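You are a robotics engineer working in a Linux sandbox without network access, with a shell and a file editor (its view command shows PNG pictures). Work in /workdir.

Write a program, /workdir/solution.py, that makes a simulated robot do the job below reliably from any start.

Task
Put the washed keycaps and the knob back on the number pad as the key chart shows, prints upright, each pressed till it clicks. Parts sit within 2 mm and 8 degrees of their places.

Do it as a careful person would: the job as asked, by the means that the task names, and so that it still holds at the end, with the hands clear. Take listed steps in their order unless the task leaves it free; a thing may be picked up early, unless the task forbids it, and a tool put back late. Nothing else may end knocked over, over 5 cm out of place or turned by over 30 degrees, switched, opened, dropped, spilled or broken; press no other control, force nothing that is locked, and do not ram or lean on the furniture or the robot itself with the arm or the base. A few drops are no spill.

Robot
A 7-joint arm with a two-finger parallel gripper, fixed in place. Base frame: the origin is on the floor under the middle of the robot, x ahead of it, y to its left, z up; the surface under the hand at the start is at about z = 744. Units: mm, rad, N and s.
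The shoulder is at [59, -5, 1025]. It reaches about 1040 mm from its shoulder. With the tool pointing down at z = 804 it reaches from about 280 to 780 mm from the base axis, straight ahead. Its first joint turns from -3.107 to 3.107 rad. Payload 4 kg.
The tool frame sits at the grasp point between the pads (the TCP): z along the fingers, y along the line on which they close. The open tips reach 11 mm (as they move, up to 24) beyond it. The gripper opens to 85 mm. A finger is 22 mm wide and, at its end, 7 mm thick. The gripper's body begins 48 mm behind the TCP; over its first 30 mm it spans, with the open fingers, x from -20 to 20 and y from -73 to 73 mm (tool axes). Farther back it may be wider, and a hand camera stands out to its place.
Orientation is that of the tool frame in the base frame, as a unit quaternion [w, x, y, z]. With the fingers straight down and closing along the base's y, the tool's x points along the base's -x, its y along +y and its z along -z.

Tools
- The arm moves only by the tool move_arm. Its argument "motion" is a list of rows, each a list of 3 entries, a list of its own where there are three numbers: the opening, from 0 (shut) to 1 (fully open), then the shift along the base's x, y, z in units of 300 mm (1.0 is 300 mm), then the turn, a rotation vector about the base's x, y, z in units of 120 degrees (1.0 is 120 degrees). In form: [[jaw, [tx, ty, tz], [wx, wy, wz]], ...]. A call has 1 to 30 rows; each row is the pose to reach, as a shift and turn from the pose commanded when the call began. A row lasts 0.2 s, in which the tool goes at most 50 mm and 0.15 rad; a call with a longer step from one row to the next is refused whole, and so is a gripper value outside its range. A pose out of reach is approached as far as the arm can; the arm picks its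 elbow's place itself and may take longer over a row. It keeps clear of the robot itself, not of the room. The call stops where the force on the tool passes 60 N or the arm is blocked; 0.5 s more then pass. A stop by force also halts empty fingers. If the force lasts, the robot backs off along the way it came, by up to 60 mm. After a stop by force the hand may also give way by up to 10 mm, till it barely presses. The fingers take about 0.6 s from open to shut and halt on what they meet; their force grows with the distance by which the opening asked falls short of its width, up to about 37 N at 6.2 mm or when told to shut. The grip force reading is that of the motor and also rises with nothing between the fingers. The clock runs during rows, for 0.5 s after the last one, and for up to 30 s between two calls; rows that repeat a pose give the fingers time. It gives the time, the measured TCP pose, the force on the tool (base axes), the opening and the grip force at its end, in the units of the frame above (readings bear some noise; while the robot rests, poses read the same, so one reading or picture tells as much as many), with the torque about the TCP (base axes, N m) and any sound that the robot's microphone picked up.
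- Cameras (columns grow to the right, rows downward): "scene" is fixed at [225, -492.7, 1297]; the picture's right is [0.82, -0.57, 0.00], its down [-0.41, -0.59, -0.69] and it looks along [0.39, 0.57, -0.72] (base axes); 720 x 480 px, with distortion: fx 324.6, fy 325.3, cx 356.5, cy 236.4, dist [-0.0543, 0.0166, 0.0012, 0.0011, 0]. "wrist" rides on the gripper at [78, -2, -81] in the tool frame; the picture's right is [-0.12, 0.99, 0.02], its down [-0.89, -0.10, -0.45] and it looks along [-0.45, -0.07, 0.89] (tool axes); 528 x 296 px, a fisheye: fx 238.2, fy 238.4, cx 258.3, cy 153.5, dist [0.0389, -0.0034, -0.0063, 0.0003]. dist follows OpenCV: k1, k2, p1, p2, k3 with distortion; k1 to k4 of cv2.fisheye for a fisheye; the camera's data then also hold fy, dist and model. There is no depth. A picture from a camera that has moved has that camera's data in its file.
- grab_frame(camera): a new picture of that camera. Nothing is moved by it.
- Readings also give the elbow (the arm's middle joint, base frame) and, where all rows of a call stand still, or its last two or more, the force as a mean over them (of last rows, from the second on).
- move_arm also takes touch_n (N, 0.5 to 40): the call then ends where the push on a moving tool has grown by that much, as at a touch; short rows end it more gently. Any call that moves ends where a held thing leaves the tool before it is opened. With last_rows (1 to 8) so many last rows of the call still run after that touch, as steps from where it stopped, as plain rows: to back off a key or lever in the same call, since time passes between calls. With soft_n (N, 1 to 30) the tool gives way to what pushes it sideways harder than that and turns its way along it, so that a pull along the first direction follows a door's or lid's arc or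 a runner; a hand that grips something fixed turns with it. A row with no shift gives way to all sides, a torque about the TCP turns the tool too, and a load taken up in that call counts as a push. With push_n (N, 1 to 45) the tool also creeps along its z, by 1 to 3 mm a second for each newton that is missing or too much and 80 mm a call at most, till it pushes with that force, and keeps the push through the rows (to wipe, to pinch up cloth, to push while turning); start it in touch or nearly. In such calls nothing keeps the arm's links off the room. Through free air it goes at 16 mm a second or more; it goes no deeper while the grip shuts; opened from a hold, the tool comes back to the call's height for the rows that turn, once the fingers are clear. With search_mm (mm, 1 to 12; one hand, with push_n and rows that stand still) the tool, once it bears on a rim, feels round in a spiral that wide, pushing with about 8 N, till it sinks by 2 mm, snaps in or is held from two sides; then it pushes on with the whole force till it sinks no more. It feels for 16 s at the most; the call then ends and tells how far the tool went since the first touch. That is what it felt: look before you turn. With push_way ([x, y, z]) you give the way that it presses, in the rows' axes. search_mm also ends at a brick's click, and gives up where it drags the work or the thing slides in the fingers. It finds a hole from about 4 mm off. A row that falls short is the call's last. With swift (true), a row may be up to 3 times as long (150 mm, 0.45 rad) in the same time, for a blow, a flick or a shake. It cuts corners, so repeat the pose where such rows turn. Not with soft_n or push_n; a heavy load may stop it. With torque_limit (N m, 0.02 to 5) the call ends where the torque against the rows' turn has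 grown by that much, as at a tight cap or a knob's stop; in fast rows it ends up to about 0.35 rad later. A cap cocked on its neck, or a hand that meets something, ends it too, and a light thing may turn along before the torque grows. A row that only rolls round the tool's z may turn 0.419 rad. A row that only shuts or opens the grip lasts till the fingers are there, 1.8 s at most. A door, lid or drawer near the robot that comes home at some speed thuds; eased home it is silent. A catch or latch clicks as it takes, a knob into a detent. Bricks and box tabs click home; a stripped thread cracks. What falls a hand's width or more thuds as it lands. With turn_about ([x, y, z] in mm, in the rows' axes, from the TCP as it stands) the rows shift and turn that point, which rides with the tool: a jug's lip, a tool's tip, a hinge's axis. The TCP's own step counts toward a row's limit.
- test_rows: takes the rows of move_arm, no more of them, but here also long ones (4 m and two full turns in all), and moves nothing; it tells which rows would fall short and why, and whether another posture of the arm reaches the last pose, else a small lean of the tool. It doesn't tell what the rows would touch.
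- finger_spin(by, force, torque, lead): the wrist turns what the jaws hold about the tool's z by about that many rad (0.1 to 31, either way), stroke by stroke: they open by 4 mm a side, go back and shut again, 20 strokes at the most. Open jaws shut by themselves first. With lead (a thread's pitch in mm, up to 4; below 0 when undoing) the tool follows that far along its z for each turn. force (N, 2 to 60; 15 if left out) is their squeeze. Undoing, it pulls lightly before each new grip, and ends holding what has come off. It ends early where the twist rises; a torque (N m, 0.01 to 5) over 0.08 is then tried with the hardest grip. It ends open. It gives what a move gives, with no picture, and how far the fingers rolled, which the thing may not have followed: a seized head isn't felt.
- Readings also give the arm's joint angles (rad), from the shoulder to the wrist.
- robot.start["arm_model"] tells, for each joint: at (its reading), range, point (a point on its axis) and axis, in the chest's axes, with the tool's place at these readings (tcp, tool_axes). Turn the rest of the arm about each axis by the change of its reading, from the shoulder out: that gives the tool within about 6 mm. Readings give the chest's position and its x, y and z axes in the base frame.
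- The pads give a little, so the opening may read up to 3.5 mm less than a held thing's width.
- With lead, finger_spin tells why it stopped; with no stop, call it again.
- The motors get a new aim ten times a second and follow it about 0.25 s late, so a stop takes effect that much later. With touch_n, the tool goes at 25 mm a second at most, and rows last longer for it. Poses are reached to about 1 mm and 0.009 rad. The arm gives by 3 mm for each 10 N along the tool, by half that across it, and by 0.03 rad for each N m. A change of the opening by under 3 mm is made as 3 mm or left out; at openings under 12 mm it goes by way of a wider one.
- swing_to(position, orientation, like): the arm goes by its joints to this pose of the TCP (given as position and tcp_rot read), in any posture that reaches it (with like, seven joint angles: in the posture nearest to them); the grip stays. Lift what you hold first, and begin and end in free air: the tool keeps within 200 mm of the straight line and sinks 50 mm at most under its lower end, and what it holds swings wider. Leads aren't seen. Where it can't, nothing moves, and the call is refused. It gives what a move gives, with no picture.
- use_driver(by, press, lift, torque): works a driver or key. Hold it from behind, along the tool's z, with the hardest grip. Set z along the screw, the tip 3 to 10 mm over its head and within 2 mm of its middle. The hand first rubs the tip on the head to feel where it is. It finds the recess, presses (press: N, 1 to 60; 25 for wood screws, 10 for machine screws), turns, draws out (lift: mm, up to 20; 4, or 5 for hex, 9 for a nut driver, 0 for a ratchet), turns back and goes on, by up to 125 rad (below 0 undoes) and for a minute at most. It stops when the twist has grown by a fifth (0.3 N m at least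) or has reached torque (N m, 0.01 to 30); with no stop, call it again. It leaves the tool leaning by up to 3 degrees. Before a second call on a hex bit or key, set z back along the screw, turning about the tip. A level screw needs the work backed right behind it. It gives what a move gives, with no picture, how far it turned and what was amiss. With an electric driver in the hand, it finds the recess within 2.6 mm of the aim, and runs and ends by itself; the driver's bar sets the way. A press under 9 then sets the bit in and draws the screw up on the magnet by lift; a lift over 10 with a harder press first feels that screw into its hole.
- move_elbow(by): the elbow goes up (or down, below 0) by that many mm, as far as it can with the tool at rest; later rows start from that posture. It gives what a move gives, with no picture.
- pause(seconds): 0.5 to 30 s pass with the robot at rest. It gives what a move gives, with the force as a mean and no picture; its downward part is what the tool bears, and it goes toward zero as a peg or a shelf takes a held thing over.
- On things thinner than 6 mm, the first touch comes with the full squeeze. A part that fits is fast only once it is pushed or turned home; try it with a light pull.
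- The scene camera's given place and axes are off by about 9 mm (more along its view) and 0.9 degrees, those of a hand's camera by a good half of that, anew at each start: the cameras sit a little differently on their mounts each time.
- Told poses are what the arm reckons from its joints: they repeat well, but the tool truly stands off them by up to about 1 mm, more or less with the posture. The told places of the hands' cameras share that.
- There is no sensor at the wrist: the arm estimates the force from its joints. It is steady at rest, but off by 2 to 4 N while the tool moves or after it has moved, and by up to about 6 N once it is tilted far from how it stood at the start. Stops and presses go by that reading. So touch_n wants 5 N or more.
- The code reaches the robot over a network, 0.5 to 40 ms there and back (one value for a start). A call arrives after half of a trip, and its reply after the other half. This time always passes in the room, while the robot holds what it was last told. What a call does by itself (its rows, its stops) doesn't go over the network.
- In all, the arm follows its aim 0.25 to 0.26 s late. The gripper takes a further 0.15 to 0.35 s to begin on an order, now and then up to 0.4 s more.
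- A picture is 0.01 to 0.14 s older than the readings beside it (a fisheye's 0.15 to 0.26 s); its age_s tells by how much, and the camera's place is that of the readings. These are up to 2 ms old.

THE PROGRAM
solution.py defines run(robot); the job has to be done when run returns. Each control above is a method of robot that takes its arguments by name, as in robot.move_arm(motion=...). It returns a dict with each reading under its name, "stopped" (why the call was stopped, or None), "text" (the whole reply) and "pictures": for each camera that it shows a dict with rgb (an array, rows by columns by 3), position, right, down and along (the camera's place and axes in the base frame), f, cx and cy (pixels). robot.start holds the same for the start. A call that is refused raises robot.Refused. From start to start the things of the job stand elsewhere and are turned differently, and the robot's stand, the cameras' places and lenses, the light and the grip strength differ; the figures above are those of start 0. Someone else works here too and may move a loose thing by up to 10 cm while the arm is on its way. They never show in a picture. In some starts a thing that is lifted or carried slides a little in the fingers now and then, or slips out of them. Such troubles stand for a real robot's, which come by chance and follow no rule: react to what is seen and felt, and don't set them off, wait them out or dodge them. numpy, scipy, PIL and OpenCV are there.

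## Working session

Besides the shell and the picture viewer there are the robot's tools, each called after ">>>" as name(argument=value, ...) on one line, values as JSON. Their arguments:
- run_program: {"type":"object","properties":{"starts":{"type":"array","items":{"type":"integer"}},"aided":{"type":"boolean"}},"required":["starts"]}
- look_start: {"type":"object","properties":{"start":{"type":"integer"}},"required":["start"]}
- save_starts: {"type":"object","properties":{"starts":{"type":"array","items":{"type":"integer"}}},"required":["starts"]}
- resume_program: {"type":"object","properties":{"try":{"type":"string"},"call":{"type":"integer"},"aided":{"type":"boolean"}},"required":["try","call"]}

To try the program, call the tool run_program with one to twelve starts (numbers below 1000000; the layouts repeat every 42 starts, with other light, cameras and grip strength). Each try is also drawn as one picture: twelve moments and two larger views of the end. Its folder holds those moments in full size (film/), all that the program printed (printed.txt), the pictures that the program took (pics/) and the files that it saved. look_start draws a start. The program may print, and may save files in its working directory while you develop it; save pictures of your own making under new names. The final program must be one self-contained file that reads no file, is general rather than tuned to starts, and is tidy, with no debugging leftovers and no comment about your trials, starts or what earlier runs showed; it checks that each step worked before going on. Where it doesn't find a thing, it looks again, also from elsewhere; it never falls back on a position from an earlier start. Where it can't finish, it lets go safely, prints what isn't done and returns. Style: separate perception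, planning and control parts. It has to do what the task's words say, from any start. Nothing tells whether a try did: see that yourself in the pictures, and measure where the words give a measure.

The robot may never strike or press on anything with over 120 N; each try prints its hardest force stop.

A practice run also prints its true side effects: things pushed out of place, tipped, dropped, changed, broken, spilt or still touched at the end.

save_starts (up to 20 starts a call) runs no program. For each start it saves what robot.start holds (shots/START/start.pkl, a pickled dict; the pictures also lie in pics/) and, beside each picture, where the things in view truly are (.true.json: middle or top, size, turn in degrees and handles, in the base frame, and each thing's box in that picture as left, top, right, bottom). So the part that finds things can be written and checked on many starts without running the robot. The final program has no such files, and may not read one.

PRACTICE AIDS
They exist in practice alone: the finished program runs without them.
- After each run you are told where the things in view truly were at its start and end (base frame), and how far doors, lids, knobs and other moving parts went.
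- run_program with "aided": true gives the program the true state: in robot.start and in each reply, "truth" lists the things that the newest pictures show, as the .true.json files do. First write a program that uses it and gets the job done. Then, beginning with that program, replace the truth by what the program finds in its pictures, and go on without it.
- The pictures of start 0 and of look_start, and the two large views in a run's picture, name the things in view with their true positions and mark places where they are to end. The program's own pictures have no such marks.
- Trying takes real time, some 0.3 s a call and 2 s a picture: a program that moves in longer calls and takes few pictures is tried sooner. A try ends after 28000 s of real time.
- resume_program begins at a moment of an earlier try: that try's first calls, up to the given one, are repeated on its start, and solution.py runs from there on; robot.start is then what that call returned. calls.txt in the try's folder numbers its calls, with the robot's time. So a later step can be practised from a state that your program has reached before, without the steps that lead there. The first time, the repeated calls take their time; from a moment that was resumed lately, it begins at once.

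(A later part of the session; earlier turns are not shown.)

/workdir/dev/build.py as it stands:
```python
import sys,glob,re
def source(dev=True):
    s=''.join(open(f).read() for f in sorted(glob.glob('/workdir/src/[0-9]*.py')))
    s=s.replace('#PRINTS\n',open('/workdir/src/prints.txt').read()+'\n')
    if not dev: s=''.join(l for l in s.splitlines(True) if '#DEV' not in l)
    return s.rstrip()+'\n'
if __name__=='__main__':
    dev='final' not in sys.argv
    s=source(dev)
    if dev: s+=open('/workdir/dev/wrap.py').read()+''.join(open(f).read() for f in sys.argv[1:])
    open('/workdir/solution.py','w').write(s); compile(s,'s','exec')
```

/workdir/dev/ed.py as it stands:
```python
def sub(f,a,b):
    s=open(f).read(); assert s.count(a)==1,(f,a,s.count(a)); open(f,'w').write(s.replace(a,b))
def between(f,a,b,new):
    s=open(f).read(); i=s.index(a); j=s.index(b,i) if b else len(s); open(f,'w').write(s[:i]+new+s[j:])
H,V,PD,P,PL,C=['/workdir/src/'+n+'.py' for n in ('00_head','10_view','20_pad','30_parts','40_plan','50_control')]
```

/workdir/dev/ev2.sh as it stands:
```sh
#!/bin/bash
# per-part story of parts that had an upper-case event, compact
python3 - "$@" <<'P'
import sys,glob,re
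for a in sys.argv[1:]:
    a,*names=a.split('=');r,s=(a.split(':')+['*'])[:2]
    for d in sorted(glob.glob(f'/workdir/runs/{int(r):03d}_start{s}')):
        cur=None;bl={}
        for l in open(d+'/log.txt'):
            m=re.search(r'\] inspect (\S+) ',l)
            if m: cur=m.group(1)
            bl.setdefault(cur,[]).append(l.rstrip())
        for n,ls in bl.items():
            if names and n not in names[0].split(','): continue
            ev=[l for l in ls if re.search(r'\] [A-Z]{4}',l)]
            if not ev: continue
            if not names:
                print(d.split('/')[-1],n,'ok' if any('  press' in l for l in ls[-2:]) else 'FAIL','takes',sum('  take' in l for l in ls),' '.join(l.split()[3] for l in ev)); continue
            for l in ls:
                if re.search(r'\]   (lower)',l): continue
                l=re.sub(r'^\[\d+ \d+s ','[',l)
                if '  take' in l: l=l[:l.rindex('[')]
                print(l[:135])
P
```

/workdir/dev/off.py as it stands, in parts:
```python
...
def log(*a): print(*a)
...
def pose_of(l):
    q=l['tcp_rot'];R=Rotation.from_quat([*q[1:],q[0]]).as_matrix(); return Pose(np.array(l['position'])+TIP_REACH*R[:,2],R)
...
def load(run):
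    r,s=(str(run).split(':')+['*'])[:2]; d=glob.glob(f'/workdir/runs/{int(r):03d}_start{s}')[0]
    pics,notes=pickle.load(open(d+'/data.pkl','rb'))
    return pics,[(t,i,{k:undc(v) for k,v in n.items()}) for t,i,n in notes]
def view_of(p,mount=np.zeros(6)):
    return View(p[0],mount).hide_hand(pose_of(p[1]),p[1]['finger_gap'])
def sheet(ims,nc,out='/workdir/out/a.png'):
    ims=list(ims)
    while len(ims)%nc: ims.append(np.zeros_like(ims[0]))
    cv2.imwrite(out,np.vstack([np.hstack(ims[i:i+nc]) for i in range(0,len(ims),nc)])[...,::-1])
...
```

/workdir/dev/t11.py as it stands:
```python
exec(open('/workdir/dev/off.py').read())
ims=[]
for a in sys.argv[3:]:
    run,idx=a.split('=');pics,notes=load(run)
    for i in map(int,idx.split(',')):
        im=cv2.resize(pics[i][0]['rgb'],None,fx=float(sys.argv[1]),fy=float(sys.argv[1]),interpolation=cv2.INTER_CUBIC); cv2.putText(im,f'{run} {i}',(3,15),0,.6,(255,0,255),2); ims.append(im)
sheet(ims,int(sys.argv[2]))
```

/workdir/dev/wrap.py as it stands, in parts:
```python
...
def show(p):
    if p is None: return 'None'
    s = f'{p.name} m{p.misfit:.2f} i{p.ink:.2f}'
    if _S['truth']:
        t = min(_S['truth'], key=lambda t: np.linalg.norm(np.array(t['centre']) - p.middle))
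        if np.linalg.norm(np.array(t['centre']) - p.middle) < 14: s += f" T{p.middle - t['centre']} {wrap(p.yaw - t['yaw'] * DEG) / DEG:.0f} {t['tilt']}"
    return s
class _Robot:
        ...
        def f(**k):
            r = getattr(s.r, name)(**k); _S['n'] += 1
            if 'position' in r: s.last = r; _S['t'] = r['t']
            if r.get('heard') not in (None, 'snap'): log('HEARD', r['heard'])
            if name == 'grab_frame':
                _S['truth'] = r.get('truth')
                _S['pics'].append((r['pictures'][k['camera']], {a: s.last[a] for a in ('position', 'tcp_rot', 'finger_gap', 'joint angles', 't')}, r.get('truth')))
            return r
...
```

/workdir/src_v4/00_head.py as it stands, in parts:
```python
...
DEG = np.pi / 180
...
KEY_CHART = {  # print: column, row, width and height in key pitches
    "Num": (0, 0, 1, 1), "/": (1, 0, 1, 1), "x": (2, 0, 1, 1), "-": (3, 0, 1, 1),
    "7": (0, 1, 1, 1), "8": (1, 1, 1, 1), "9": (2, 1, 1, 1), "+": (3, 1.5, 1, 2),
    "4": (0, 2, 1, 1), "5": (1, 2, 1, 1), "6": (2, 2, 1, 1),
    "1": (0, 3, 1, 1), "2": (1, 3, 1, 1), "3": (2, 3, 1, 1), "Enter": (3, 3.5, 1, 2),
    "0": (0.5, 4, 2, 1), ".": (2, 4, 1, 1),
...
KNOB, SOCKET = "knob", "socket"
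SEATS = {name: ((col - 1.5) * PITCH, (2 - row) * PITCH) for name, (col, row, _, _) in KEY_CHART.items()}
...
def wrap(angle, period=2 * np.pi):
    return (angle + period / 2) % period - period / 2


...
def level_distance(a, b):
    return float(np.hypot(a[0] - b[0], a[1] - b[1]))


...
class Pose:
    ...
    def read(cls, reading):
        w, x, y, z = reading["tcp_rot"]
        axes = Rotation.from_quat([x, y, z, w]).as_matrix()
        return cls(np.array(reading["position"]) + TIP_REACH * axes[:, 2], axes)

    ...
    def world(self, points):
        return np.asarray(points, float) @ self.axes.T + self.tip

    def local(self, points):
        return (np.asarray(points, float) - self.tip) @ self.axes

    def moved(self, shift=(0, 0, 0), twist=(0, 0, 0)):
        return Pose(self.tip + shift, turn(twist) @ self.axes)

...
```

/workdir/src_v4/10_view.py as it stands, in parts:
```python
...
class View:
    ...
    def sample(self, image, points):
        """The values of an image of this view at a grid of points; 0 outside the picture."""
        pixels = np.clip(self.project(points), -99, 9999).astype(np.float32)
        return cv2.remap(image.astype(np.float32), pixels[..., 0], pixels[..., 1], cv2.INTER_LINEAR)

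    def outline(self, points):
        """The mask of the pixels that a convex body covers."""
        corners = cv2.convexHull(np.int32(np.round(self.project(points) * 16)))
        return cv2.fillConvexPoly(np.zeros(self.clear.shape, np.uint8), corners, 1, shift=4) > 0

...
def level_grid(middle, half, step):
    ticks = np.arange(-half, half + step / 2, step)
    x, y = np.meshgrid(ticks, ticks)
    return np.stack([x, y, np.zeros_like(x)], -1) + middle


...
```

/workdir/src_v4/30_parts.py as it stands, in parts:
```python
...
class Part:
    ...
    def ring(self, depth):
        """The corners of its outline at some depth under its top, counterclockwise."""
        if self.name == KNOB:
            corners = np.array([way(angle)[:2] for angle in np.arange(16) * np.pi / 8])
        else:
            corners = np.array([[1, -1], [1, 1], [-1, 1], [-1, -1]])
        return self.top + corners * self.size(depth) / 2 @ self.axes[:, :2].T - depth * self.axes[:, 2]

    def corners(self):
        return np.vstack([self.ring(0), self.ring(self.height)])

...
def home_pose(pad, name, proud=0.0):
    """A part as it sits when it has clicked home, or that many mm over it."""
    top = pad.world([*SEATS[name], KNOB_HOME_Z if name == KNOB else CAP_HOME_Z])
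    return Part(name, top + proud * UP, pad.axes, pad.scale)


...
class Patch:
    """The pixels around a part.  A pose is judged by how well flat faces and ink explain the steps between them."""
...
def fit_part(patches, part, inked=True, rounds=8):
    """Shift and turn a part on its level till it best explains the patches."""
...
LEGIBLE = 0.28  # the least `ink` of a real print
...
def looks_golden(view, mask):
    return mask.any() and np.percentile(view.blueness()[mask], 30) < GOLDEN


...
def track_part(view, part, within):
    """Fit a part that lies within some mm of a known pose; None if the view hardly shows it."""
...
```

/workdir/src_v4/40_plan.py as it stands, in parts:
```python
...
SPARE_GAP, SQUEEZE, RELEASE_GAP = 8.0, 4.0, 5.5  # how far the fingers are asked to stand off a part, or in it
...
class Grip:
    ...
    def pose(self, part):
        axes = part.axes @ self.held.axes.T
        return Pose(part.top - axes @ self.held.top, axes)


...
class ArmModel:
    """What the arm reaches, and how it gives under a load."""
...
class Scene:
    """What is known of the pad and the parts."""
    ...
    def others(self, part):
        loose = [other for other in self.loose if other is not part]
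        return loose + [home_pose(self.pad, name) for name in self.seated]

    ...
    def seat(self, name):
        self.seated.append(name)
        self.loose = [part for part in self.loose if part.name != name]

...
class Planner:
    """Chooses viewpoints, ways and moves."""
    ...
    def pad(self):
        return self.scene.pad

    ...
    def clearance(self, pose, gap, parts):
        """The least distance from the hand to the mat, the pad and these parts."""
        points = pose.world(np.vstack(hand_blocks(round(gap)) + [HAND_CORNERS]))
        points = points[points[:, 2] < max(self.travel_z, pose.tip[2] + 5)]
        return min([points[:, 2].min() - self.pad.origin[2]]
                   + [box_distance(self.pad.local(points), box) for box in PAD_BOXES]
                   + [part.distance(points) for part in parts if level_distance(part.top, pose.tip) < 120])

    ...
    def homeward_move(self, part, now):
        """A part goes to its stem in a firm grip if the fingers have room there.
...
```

```bash
cd /workdir && export OMP_NUM_THREADS=1; for s in 100 101 104 105 107 96 99; do echo $s $(grep -E "set Enter" runs/014_start$s/log.txt | sed 's/\[[0-9]* [0-9]*s//;s/  */ /g'); done; grep -E "p72\]   set" runs/014_start100/log.txt | head -6; dev/ev2.sh 14:99 14:100; sed -n 1,5p runs/014_start100/log.txt | cut -c1-170;  python3 dev/t11.py 1.2 3 14:100=72,73 14:101=61
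```

```text
100 p24] set Enter m0.10 i0.52 [-0.1 -0.2] 0.0 p42] set Enter m0.06 i0.67 [0.2 0.8] 0.4 p72] set Enter m0.34 i0.06 [-0.5 0.8] -0.8 p73] set Enter m0.06 i0.71 [-0.2 0.1] -0.1
101 p24] set Enter m0.05 i0.86 [0.3 0.3] 0.1 p61] set Enter m0.18 i0.15 [-1.9 0.5] -0.3 p62] set Enter m0.08 i0.49 [-2. 0.3] -1.0
104 p24] set Enter m0.06 i0.84 [ 0.2 -0.1] -0.1 p63] set Enter m0.17 i0.15 [-0.1 0.1] 0.5 p64] set Enter m0.04 i0.89 [0.1 0.1] -0.1
105 p24] set Enter m0.10 i0.33 [-0.1 -0.7] -0.6 p64] set Enter m0.30 i0.04 [-0.4 0.5] -1.9 p65] set Enter m0.05 i0.73 [-0.4 0.2] -0.5
107 p24] set Enter m0.08 i0.51 [-0.3 0.1] 0.1 p61] set Enter m0.30 i0.05 [-2. 1.1] -0.4 p62] set Enter m0.05 i0.56 [-1.7 0.4] 0.3
96 p24] set Enter m0.09 i0.83 [-0. 0.4] -0.3 p61] set Enter m0.19 i0.13 [-0.9 0.5] -0.5 p62] set Enter m0.10 i0.40 [-0.7 0.6] -1.1
99 p24] set Enter m0.11 i0.59 [0.3 0.1] 0.2 p35] set Enter m0.10 i0.66 [-0.1 0.3] -0.2 p36] set Enter m0.09 i0.67 [-0.1 0.2] -0.1 p71] set Enter m0.22 i0.15 [-0.8 0.3] -0.1 p72] set Enter m0.12 i0.47 [-0.9 0.4] -0.6
[434 654s p72]   set - m0.09 i1.12 [-0.4  0.1] 0.3
[434 654s p72]   set + m0.26 i0.18 [-0.6  0.5] -0.7
[434 654s p72]   set Enter m0.34 i0.06 [-0.5  0.8] -0.8
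[434 654s p72]   set x m0.21 i0.61 [-0.3 -0.1] -1.3
[434 654s p72]   set / m0.28 i0.16 [-1.5 -0.1] 0.3
[434 654s p72]   set Num m0.25 i0.19 [-0.9 -0.2] -0.1
014_start99 5 ok takes 4 STOPPED LOST MISSET
014_start99 knob FAIL takes 1 DOUBT
014_start100 knob FAIL takes 1 DOUBT
[3 7s p0] rough Pad(origin=array([628.9,  30.6, 744. ]), yaw=-1.4120962789085567, scale=np.float64(0.9627044707077006)) [0.07, 0.883, -0.035, 0.993, 0.024, 1.264, 1.595]
[23 31s p10] calib 11 [635.8  34.6 742.3] -81.13 0.9416 [ 5.8 -5.1  6.1] [-0.1 -0.1  0.4] res 1.2 0.62
[37 51s p17] survey 18 lacks [] vague [] unsure []
[40 60s p17] touch -0.4648784138496467 [-1.3  0.4  5.2]
[40 60s p17] calib 11 [635.8  34.6 741.9] -81.13 0.9416 [ 5.8 -5.3  6.5] [-0.1 -0.1  0.4] res 1.19 0.62
```

View /workdir/out/a.png

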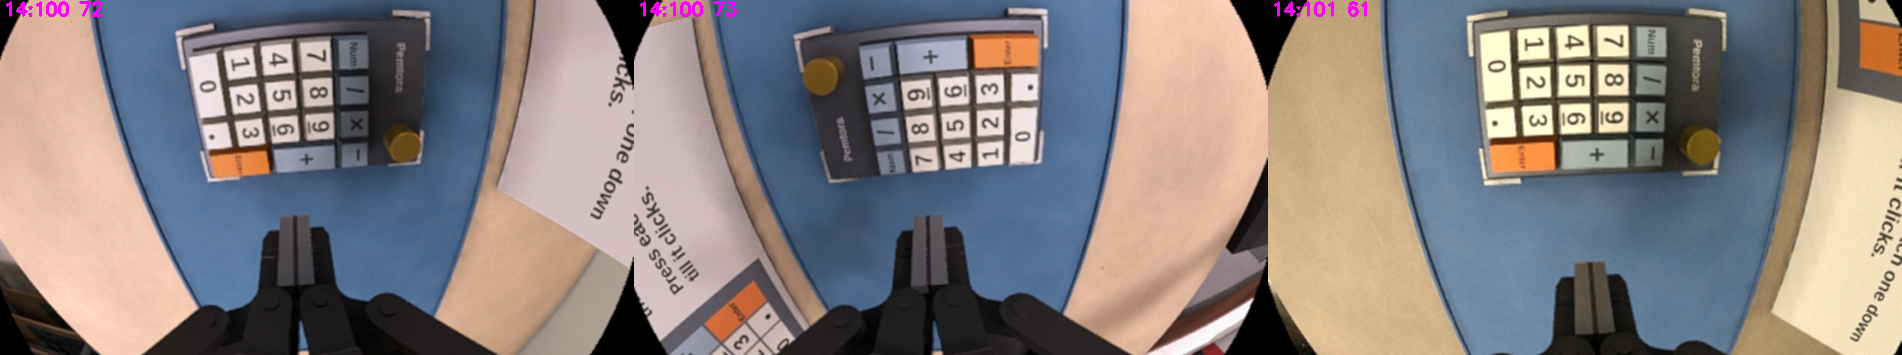

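```bash
cd /workdir && export OMP_NUM_THREADS=1; dev/ev2.sh 14:99=5 | grep -v "   set [^5]" | cut -c1-110; grep -E -B1 -A2 "None" runs/014_start10[045]/log.txt | grep -v "  set" | cut -c15-130;  grep -h survey runs/014*/log.txt | cut -c1-130; cat > dev/t20.py <<'E'
exec(open('/workdir/dev/off.py').read())
def track2(view, part, within, m):
    patch = Patch(view, part.ring(0), within + m)
    if patch.shown < 0.6: return None
    part = min((part.moved(shift) for shift in level_grid(np.zeros(3), within, 0.75).reshape(-1, 3)), key=patch.error)
    for _ in range(2):
        part = fit_part([Patch(view, part.ring(0), m)], part)
    return part
R={}
for d in sorted(glob.glob('runs/014_*'))[int(sys.argv[1])::2]:
    run=d[6:8]+':'+d[14:]; pics,notes=load(run)
    sets=[x for x in notes if x[0]=='set']
    for t,i,n in [x for x in notes if x[0]=='final']+[sets[0],sets[5],sets[11]]:
        v=view_of(pics[i],n['mount'])
        for name in KEY_CHART:
            pos=name in n['seated']
            if t=='set' and (pos or name==n['rough'].name): continue
            h=home_pose(n['pad'],name)
            for m in (0.7,1.3):
                s=track2(v,h,1.5,m)
                R.setdefault((m,pos),[]).append((s.ink,s.misfit,level_distance(s.top,h.top),abs(wrap(s.yaw-h.yaw))/DEG,run,name))
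for k,r in R.items():
    a=np.array([x[:4] for x in r]); print(k,len(r),'min',a.min(0),'med',np.median(a,0),'max',a.max(0),[x[4:] for x in sorted(r,reverse=not k[1])[:2]])
E
python3 dev/t20.py 0 & python3 dev/t20.py 1; wait
```

```text
[p33] inspect 5 5 m0.04 i2.57 moved [ 0.3 -0.2  0. ] 0 lead 1.78
[p33]   take [ 0.   0.  -6.4] lean 0 roll 94 0.61 
[p33]   gap 16.2 16.0 28.0
[p33] STOPPED stopped in row 18: the held thing left the tool; the commanded pose is now the measured one [] [
[p33] LOST 5 12.0 [ 37.6 -16.   48.8]
[p34]   set 5 m0.51 i0.01 [-1.4 -0.5] 1.9
[p34] MISSET 5
[p39] resting 5 m0.06 i1.57 180 [ 69.5 -20.9  11. ]
[p39] inspect 5 5 m0.06 i1.57 moved [  1.2   1.4 -10.6] 139 lead 1.0  180
[p39]   take [3.1 0.  7.2] lean 36 roll -102 0.23 
[p39]   gap 17.5 17.2 37.0
[p39]   elbow [0.255, 1.307, 1.077, 1.326, -0.309, 0.834, -1.4] [-0.08, 1.077, 0.297, 1.311, 0.682, 0.929, -2.
[p42] resting 5 m0.25 i0.03 99 [124.   13.7  11. ]
[p42] inspect 5 5 m0.25 i0.03 moved [ 0.2 -1.3  0. ] 0 lead 1.0  99
[p42]   take [ 4.9  0.  -0.7] lean 33 roll -55 0.4 
[p42]   gap 17.5 17.6 37.2
[p43] inspect 5 5 m0.05 i2.32 moved [ 4.6  4.6 -2.4] 3 lead 1.53
[p43]   take [ 0.   0.  -6.4] lean 0 roll -66 0.61 
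[p43]   gap 16.2 16.4 34.2
[p44]   set 5 m0.05 i2.20 [-0.  -0.2] 0.2
[p44]   press 5 -0.0 22.0 [ 1.8 -0.8 20.4] after -1.1
100/log.txt-[220 347s p38]   press . -0.4 14.0 [ 0.2  0.2 14.5] after -1.5
100/log.txt:[227 353s p41] inspect 0 None [ 84.1 -38.6  11. ]

105/log.txt-[183 293s p34]   press 5 -0.2 14.0 [ 1.9 -0.2 13.5] after -1.3
105/log.txt:[190 300s p37] inspect 4 None [-131.7    7.4   11. ]
105/log.txt-[192 303s p38] inspect 4 4 m0.02 i2.75 moved [ 0.  -0.2  0. ] 0 lead 2.49  
105/log.txt-[193 306s p38]   take [ 0.   0.  -6.3] lean 0 roll -132 0.61 [0.279, 0.977, 0.583, 1.215, -0.538, 1.101,
[37 51s p17] survey 18 lacks [] vague [] unsure []
[243 371s p49] survey 8 lacks [] vague [] unsure []
[37 52s p17] survey 18 lacks [] vague [] unsure [('knob', 0.32, 1.0)]
[37 51s p17] survey 18 lacks [] vague [] unsure []
[37 51s p17] survey 18 lacks [] vague [] unsure []
[37 51s p17] survey 18 lacks [] vague [] unsure [('/', 0.03, 0.14)]
[37 50s p17] survey 18 lacks [] vague [] unsure []
[37 52s p17] survey 18 lacks [] vague [] unsure []
[37 52s p17] survey 18 lacks [] vague [] unsure [('/', 0.04, 0.11)]
[37 50s p17] survey 18 lacks [] vague [] unsure []
[37 52s p17] survey 18 lacks [] vague [] unsure []
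[37 50s p17] survey 18 lacks [] vague [] unsure []
[37 54s p17] survey 18 lacks [] vague [] unsure [('knob', 0.32, 1.0)]
(0.7, True) 153 min [0.72 0.01 0.02 0.01] med [2.83 0.02 0.45 0.33] max [3.7  0.11 1.02 5.62] [('14:96', 'Enter'), ('14:100', 'Enter')]
(1.3, True) 153 min [0.57 0.01 0.04 0.01] med [2.71 0.02 0.45 0.3 ] max [3.51 0.08 1.02 5.59] [('14:96', 'Enter'), ('14:100', 'Enter')]
(0.7, False) 192 min [0.   0.38 0.2  0.  ] med [0.1  0.57 1.66 1.83] max [ 0.47  0.9   3.94 17.06] [('14:104', '/'), ('14:98', '/')]
(1.3, False) 192 min [0.   0.3  0.14 0.  ] med [0.07 0.52 1.64 1.54] max [ 0.42  0.83  4.91 16.44] [('14:104', '/'), ('14:98', '/')]
(0.7, True) 170 min [0.69 0.01 0.15 0.  ] med [2.6  0.03 0.88 0.48] max [3.51 0.11 2.24 6.8 ] [('14:105', 'Enter'), ('14:107', 'Enter')]
(1.3, True) 170 min [0.51 0.01 0.16 0.  ] med [2.46 0.03 0.88 0.46] max [3.4  0.08 2.24 6.8 ] [('14:105', 'Enter'), ('14:107', 'Enter')]
(0.7, False) 193 min [0.   0.39 0.23 0.  ] med [0.07 0.59 1.65 1.41] max [ 0.36  0.91  4.48 18.58] [('14:107', '/'), ('14:105', '/')]
(1.3, False) 193 min [0.   0.32 0.11 0.02] med [0.05 0.53 1.62 1.09] max [ 0.32  0.85  4.47 17.34] [('14:107', '/'), ('14:103', '3')]
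```

```bash
cd /workdir && export OMP_NUM_THREADS=1; python3 - <<'E'
exec(open('/workdir/dev/ed.py').read())
between(P,'def track_part',None,'''def track_part(view, part, within):
    """Fit the top of a part that lies within some mm of a known pose; None if the view doesn't show it there."""
    patch = Patch(view, part.ring(0), within + 0.7)
    if patch.shown < 0.8:
        return None
    shifts = level_grid(np.zeros(3), within, 0.75).reshape(-1, 3)
    part = min((part.moved(shift) for shift in shifts), key=patch.error)
    for _ in range(2):
        part = fit_part([Patch(view, part.ring(0), 0.7)], part)
    if part.name == KNOB:
        return part if looks_golden(view, view.outline(part.corners())) else None
    return part if part.misfit < 0.3 and part.ink > LEGIBLE else None


def sits_right(view, seat):
    """Whether a view shows a part on its seat with its print upright."""
    seen = track_part(view, seat, 1.5)
    log('  set', show(seen), *(((seen.top - seat.top)[:2], round(wrap(seen.yaw - seat.yaw) / DEG, 1)) if seen else ())) #DEV
    if seen is None or level_distance(seen.top, seat.top) > 3:
        return False
    return seat.name == KNOB or abs(wrap(seen.yaw - seat.yaw)) < 7 * DEG


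''')
E
cat > dev/fin.py <<'E'
# rectified final views with the offsets of the parts
exec(open('/workdir/dev/off.py').read())
ims=[]
for d in [d for r in sys.argv[1:] for d in sorted(glob.glob(f'runs/{int(r):03d}_*'))]:
    run=d[6:8]+':'+d[14:]; pics,notes=load(run)
    t,i,n=[x for x in notes if x[0]=='final'][-1]; v=view_of(pics[i],n['mount']); pad=n['pad']
    H={k:home_pose(pad,k) for k in SEATS}; S={k:track_part(v,H[k],2.25) for k in SEATS}
    ok=[k for k in KEY_CHART if S[k]]
    a=np.array([complex(*SEATS[k]) for k in ok]); b=np.array([complex(*pad.local(S[k].top)[:2]) for k in ok]); f=np.polyfit(a,b,1)
    y=np.array([wrap(S[k].yaw-pad.yaw)-np.angle(f[0]) for k in ok])/DEG
    print(run,'lacks',[k for k in S if not S[k]],'pad shift %.1f %.1f turn %.1f'%(f[1].real,f[1].imag,np.angle(f[0])/DEG),'res %.1f'%abs(np.polyval(f,a)-b).max(),'yaw %.1f'%y[abs(y).argmax()],ok[abs(y).argmax()],'knob',S[KNOB] and np.round(complex(*pad.local(S[KNOB].top)[:2])-np.polyval(f,complex(*SEATS[KNOB])),1))
    x,yy=np.meshgrid(np.arange(-52,52,.42),np.arange(92,-62,-.42)); im=v.sample(v.rgb,pad.world(np.stack([x,yy,0*x+32],-1))).astype(np.uint8)
    cv2.putText(im,run,(3,14),0,.5,(255,255,0)); ims.append(im)
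sheet(ims,6)
E
python3 dev/fin.py 14; for s in 101 107; do grep -E "  (set|press)" runs/014_start$s/log.txt | head -36 | awk '{ $1="";$2="";$3=""; printf "%s", $0; if (NR%2==0) print ""}' | sed 's/ m0[^[]*/ /' ; done
```

```text
14:100 lacks [] pad shift -0.2 -0.3 turn -0.1 res 0.1 yaw 0.8 3 knob (-0.1-0.4j)
14:101 lacks [] pad shift -0.1 -1.9 turn -0.6 res 0.1 yaw 3.4 4 knob (-0.2+0.2j)
14:102 lacks [] pad shift 0.1 -0.6 turn -0.4 res 0.1 yaw 3.7 7 knob (-0.4-0.3j)
14:103 lacks [] pad shift 0.0 -1.0 turn -0.4 res 0.1 yaw -1.5 8 knob (-0.3-0.1j)
14:104 lacks [] pad shift -0.1 -0.1 turn 0.1 res 0.1 yaw 0.6 Num knob (-0.6+0.1j)
14:105 lacks [] pad shift 0.2 -0.6 turn 0.0 res 0.1 yaw 6.8 9 knob (-0.3+0j)
14:106 lacks [] pad shift -0.0 -0.9 turn -0.1 res 0.1 yaw 0.5 2 knob (-0.2-0.2j)
14:107 lacks [] pad shift -0.3 -1.8 turn -0.2 res 0.1 yaw 1.5 1 knob (0.3+0.3j)
14:96 lacks [] pad shift -0.2 -0.6 turn -0.6 res 0.1 yaw 0.8 8 knob (-0.5-0.2j)
14:97 lacks [] pad shift 0.1 -0.3 turn -0.1 res 0.1 yaw -1.2 7 knob (-0+0.2j)
14:98 lacks [] pad shift 0.3 -0.5 turn 0.1 res 0.1 yaw 5.5 1 knob (-0-0.2j)
14:99 lacks [] pad shift 0.1 -0.8 turn -0.5 res 0.1 yaw 0.9 9 knob (0.1+0j)
   set - [0.1 0.1] 0.3   press - 0.0 36.0 [ 2.1 0.5 33.8] after -1.1
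   set + [0.3 0.2] -0.1   press + 0.1 36.0 [ 2.3 -0.2 34.8] after -1.2
   set Enter [0.3 0.3] 0.1   press Enter -0.2 36.0 [ 3.1 -1.6 35.4] after -1.2
   set x [ 0.2 -0.1] -0.0   press x -0.1 36.0 [ 3.1 0.7 33.9] after -1.3
   set / [ 0.4 -0.1] -2.1   press / -0.1 29.0 [ 1.8 -0. 28.2] after -1.2
   set Num [ 0.4 -0.2] -0.3   press Num -0.1 36.0 [ 1.8 0.2 34.9] after -1.1
   set 6 [ 0.1 -0.3] 0.3   press 6 0.0 36.0 [ 4.2 -0.2 32.1] after -1.1
   set 5 [0.4 0.4] -1.3   press 5 -0.1 36.0 [ 0.8 -1.4 34.1] after -1.5
   set 4 [0.3 0.6] 3.4   press 4 -0.1 36.0 [ 1.3 -0.5 35.5] after -1.1
   set . [0.4 0.4] -0.1   press . -0.2 36.0 [ 2.4 -0.3 34.4] after -1.3
   set 0 [0. 0.4] 0.1   press 0 -0.3 36.0 [ 4.5 -0.9 35.2] after -1.2
   set 7 [ 0. -0.7] 1.1   press 7 -0.2 36.0 [ 3.9 0.1 34.4] after -1.2
   set 8 [ 0.2 -0.2] 0.3   press 8 -0.3 36.0 [ 4.3 0.5 35.2] after -1.3
   set 9 [0.5 0.2] -0.0   press 9 -0.2 36.0 [ 2.5 -1.2 34.2] after -1.1
   set 1 [ 0.4 -1.1] 0.3   press 1 0.0 36.0 [ 3.8 -0.9 33.7] after -1.1
   set 2 [0.2 0.2] -0.1   press 2 0.0 36.0 [ 2.1 -1. 34.2] after -1.1
   set 3 [0.1 0.5] -0.2   press 3 0.0 29.0 [ 2. -0.6 26.4] after -1.1
   set knob [-3.1 -0.3] -7.1   press knob -0.0 22.0 [ 1.2 -0.2 20.5] after -1.0
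   set - [-0. -0.2] -0.6   press - -0.1 22.0 [ 2.4 0.4 22.1] after -1.0
   set + [-0.1 -0.1] -0.3   press + 0.0 36.0 [ 2.7 -0.6 35.4] after -1.3
   set Enter [-0.3 0.1] 0.1   press Enter 0.0 29.0 [ 3.8 -1.3 28.5] after -1.1
   set x [-0.1 -0.1] -0.3   press x 0.0 22.0 [ 1.9 -1.1 23.8] after -1.1
   set / [0.2 0.3] -0.5   press / -0.2 22.0 [ 2.1 -1.1 22.9] after -1.2
   set Num [0.4 0.4] 0.2   press Num 0.0 22.0 [ 3.6 -0.1 22.1] after -1.2
   set 6 [-0.2 0.2] 0.1   press 6 -0.2 29.0 [ 4.9 0.7 28.6] after -1.2
   set 5 [-0.2 -0.4] 0.3   press 5 -0.1 36.0 [ 4.2 -2.6 35.4] after -1.1
   set 4 [ 0.1 -0.2] 0.5   press 4 -0.2 29.0 [ 4.8 -0.5 30.7] after -1.2
   set . [ 0.1 -0.2] -0.7   press . 0.0 29.0 [ 3.4 -1.1 27.4] after -1.2
   set 0 [0.3 0. ] -0.0   press 0 -0.1 22.0 [ 3.2 0.4 22.7] after -1.4
   set 7 [-0.1 0.2] 0.4   press 7 0.0 29.0 [ 1.7 -1.8 29.1] after -1.3
   set 8 [ 0.1 -0.1] -0.2   press 8 -0.1 29.0 [ 4.8 -1. 28.8] after -1.0
   set 9 [0.4 0.2] -0.0   press 9 0.2 22.0 [ 3. -2.2 23.2] after -1.2
   set 1 [0.3 0.3] 1.1   press 1 0.1 22.0 [ 1.9 -1.4 20.1] after -1.3
   set 2 [0.3 0.1] 0.9   press 2 0.3 29.0 [ 4.3 -1.6 28.2] after -1.2
   set 3 [0.3 0.2] 2.1   press 3 -0.1 29.0 [ 3.9 -2.5 29.2] after -1.2
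   set knob [-1.5 -0.3] -2.6   press knob -0.0 22.0 [ 1. -1.3 22.1] after -0.9
```

```bash
cd /workdir && for s in 101 107 103 106 100; do grep calib runs/014_start$s/log.txt | tail -1 | cut -c1-70; grep -B1 -A6 "inspect knob" runs/014_start$s/log.txt | cut -c1-165; done; python3 - <<'E'
import numpy as np
# truth of '5' and pad origin
for o,yaw,sc,t in (((0,0),0,0,0),): pass
E
```

```text
[40 60s p17] calib 11 [658.9 -29.3 746.6] -84.32 0.9274 [-1.4 -1.7  7.
[417 672s p58]   press 3 0.0 29.0 [ 2.  -0.6 26.4] after -1.1
[420 676s p59] inspect knob knob m0.04 i0.00 moved [-0.9 -0.3  0. ] -9 lead 1.0  
[421 678s p59]   take [ 0.   0.  -9.5] lean 0 roll 112 0.7 [0.18, 1.178, -0.367, 0.714, 0.349, 1.293, 1.824]
[423 681s p59]   gap 18.2 18.4 29.5
[426 688s p59]   lower 3.0 [ 0.6  0.  -0.9] [ 0.3 -1.1  2.5] 18.4
[431 694s p60]   set knob m0.27 i0.00 [-3.1 -0.3] -7.1
[435 702s p60]   press knob -0.0 22.0 [ 1.2 -0.2 20.5] after -1.0
[438 704s p61]   set - m0.19 i0.32 [-2.2 -0.1] -1.8
[40 59s p17] calib 11 [636.5 -49.  752.2] -88.51 0.9311 [-1.5 -4.2  7.
[420 661s p58]   press 3 -0.1 29.0 [ 3.9 -2.5 29.2] after -1.2
[423 664s p59] inspect knob knob m0.06 i0.00 moved [-0.3  0.2  0. ] -3 lead 1.0  
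[424 666s p59]   take [ 0.   0.  -9.6] lean 0 roll 82 0.7 [-0.045, 0.873, -0.264, 1.374, 0.25, 0.93, 1.262]
[426 669s p59]   gap 18.2 18.3 23.1
[428 674s p59]   lower 1.0 [ 0.3  0.  -0.4] [ 1.8 -1.3  2.3] 18.3
[432 678s p60]   set knob m0.30 i0.00 [-1.5 -0.3] -2.6
[436 686s p60]   press knob -0.0 22.0 [ 1.  -1.3 22.1] after -0.9
[439 689s p61]   set - m0.19 i0.31 [-2.1  0.7] 1.2
[40 58s p17] calib 11 [ 637.6 -161.1  749.8] -98.53 0.9841 [ -4.2  -5.
[421 669s p58]   press 3 -0.2 36.0 [ 3.7  0.4 34. ] after -1.3
[424 673s p59] inspect knob knob m0.03 i0.00 moved [-0.3 -0.6 -0. ] -2 lead 1.0  
[425 676s p59]   take [  0.    0.  -10.1] lean 0 roll -95 0.7 [0.216, 1.136, 0.499, 0.808, -0.469, 1.283, -1.45]
[427 678s p59]   gap 19.3 19.2 37.4
[429 684s p59]   lower 1.0 [ 0.3 -0.5 -0.4] [0.  0.1 0.3] 19.2
[433 689s p60]   set knob m0.30 i0.00 [-2.2  0. ] -2.7
[437 698s p60]   press knob -0.2 29.0 [ 1.4  1.  28.1] after -1.4
[440 701s p61]   set - m0.03 i1.99 [-1.2 -0. ] -0.7
[40 59s p17] calib 11 [647.1 -33.6 744.1] -101.32 0.9889 [ 6.3  2.2 -8
[408 656s p58]   press 3 0.2 22.0 [ 2.5 -0.4 20.8] after -1.0
[411 660s p59] inspect knob knob m0.04 i0.00 moved [-0.4 -0.3  0. ] -6 lead 1.0  
[412 663s p59]   take [  0.5   0.  -10.2] lean 4 roll -60 0.7 [0.281, 1.265, 0.281, 0.473, -0.213, 1.379, -0.99]
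[414 666s p59]   gap 19.4 19.7 20.6
[417 673s p59]   lower 3.0 [ 0.7  0.2 -1. ] [-0.6 -1.6  3.6] 19.7
[422 678s p60]   set knob m0.17 i0.00 [-1.6  0.2] 7.9
[426 685s p60]   press knob 0.2 14.0 [-0.6 -0.9 14.6] after -0.8
[429 688s p61]   set - m0.04 i1.64 [-1.   0.2] -0.0
[40 60s p17] calib 11 [635.8  34.6 741.9] -81.13 0.9416 [ 5.8 -5.3  6.
[415 626s p69]   press 3 -0.0 14.0 [-0.2  2.8 11.8] after -1.1
[418 630s p70] inspect knob knob m0.04 i0.00 moved [ 0.3 -1.   0. ] -3 lead 1.0  
[419 632s p70]   take [ 0.   0.  -9.7] lean 0 roll 114 0.7 [0.23, 1.155, -0.48, 0.824, 0.463, 1.246, 1.78]
[421 634s p70]   gap 18.4 18.4 25.6
[423 640s p70]   lower 1.0 [ 0.1 -0.6 -0.5] [-1.1  2.3 -0.6] 18.4
[427 644s p71]   set knob m0.34 i0.00 [0.3 0. ] -1.3
[431 651s p71]   press knob -0.1 14.0 [ 2.4  1.1 15.4] after -1.1
[434 654s p72]   set - m0.09 i1.12 [-0.4  0.1] 0.3
```

```bash
cd /workdir && export OMP_NUM_THREADS=1; sed -n 424,431p runs/014_start101/calls.txt | cut -c1-200; cat > dev/t21.py <<'E'
exec(open('/workdir/dev/off.py').read())
for d in sorted(glob.glob('runs/014_*')):
    run=d[6:8]+':'+d[14:]; pics,notes=load(run)
    t,i,n=[x for x in notes if x[0]=='inspect'][-1]
    st=pickle.load(open(f'shots/{int(d[14:])%42}/start.pkl','rb'))
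    sc=Scene(); sc.pad=pad=n['pad']; sc.seated=n['seated']; pl=Planner(sc,ArmModel(st),None)
    mv=pl.homeward_move(n['rough'],pose_of(pics[i][1])); put=mv.grip.pose(mv.end)
    print(run,round(pad.scale,3),'heading',round(wrap(put.heading-pad.yaw)/DEG),'lean',round(np.linalg.norm(put.lean)/DEG),'clear %.1f'%pl.clearance(put,mv.grip.width+RELEASE_GAP,sc.others(None)))
E
python3 dev/t21.py
```

```text
424 685.0 s move_arm
425 687.2 s move_arm
426 688.3 s move_arm
427 689.1 s move_arm
428 690.5 s move_arm
429 691.6 s move_arm
430 693.6 s move_arm
431 693.6 s grab_frame
14:100 0.942 heading -180 lean 0 clear 1.6
14:101 0.927 heading -180 lean 0 clear 1.3
14:102 0.97 heading 0 lean 0 clear 2.2
14:103 0.984 heading 0 lean 0 clear 2.0
14:104 0.947 heading -180 lean 0 clear 1.7
14:105 0.953 heading -180 lean 0 clear 1.8
14:106 0.989 heading 0 lean 4 clear 2.0
14:107 0.931 heading -180 lean 0 clear 1.4
14:96 0.955 heading -180 lean 0 clear 1.9
14:97 0.936 heading -180 lean 0 clear 1.5
14:98 0.933 heading 0 lean 0 clear 1.4
14:99 0.967 heading -180 lean 0 clear 2.1
```

```bash
cd /workdir && cat > dev/yw2.py <<'E'
import glob,re,sys,numpy as np
Y={}
for f in [f for r in sys.argv[1:] for f in sorted(glob.glob(f'runs/{int(r):03d}*/log.txt'))]:
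    L=open(f).read().split('\n')
    for i,l in enumerate(L):
        if '  press' in l and 'knob' not in l:
            y=abs(float(L[i-1].split()[-1])); j=max(k for k in range(i) if 'inspect' in L[k]); edge='-2.4]' in L[j+1]
            lo=[re.search(r'lower (\S+) \[(.*?)\]',x) for x in L[j:i] if '  lower' in x]
            if lo: Y.setdefault((edge,lo[-1][1]),[]).append((y,float(lo[-1][2].split()[2])))
for k,v in sorted(Y.items()):
    v=np.array(v); print('edge' if k[0] else 'deep',k[1],len(v),'yaw',np.sort(v[:,0])[::-1][:8],'z',np.percentile(v[:,1],[0,10,50,90,100]).round(1))
E
python3 dev/yw2.py 12 13 14
```

```text
deep 1.0 252 yaw [3.4 2.3 2.1 1.6 1.5 1.3 1.2 1.2] z [-0.5 -0.4 -0.1  0.6  2.9]
deep 3.0 9 yaw [1.7 0.9 0.5 0.4 0.3 0.3 0.2 0.1] z [-1.  -0.9 -0.8 -0.7 -0.6]
edge 1.0 86 yaw [4.9 2.1 1.5 1.3 1.2 1.2 1.1 1.1] z [-0.5 -0.4 -0.2  0.2  0.3]
edge 3.0 48 yaw [5.6 5.6 4.8 3.9 3.1 2.3 2.2 1. ] z [-2.  -1.5 -0.8 -0.7 -0.6]
```

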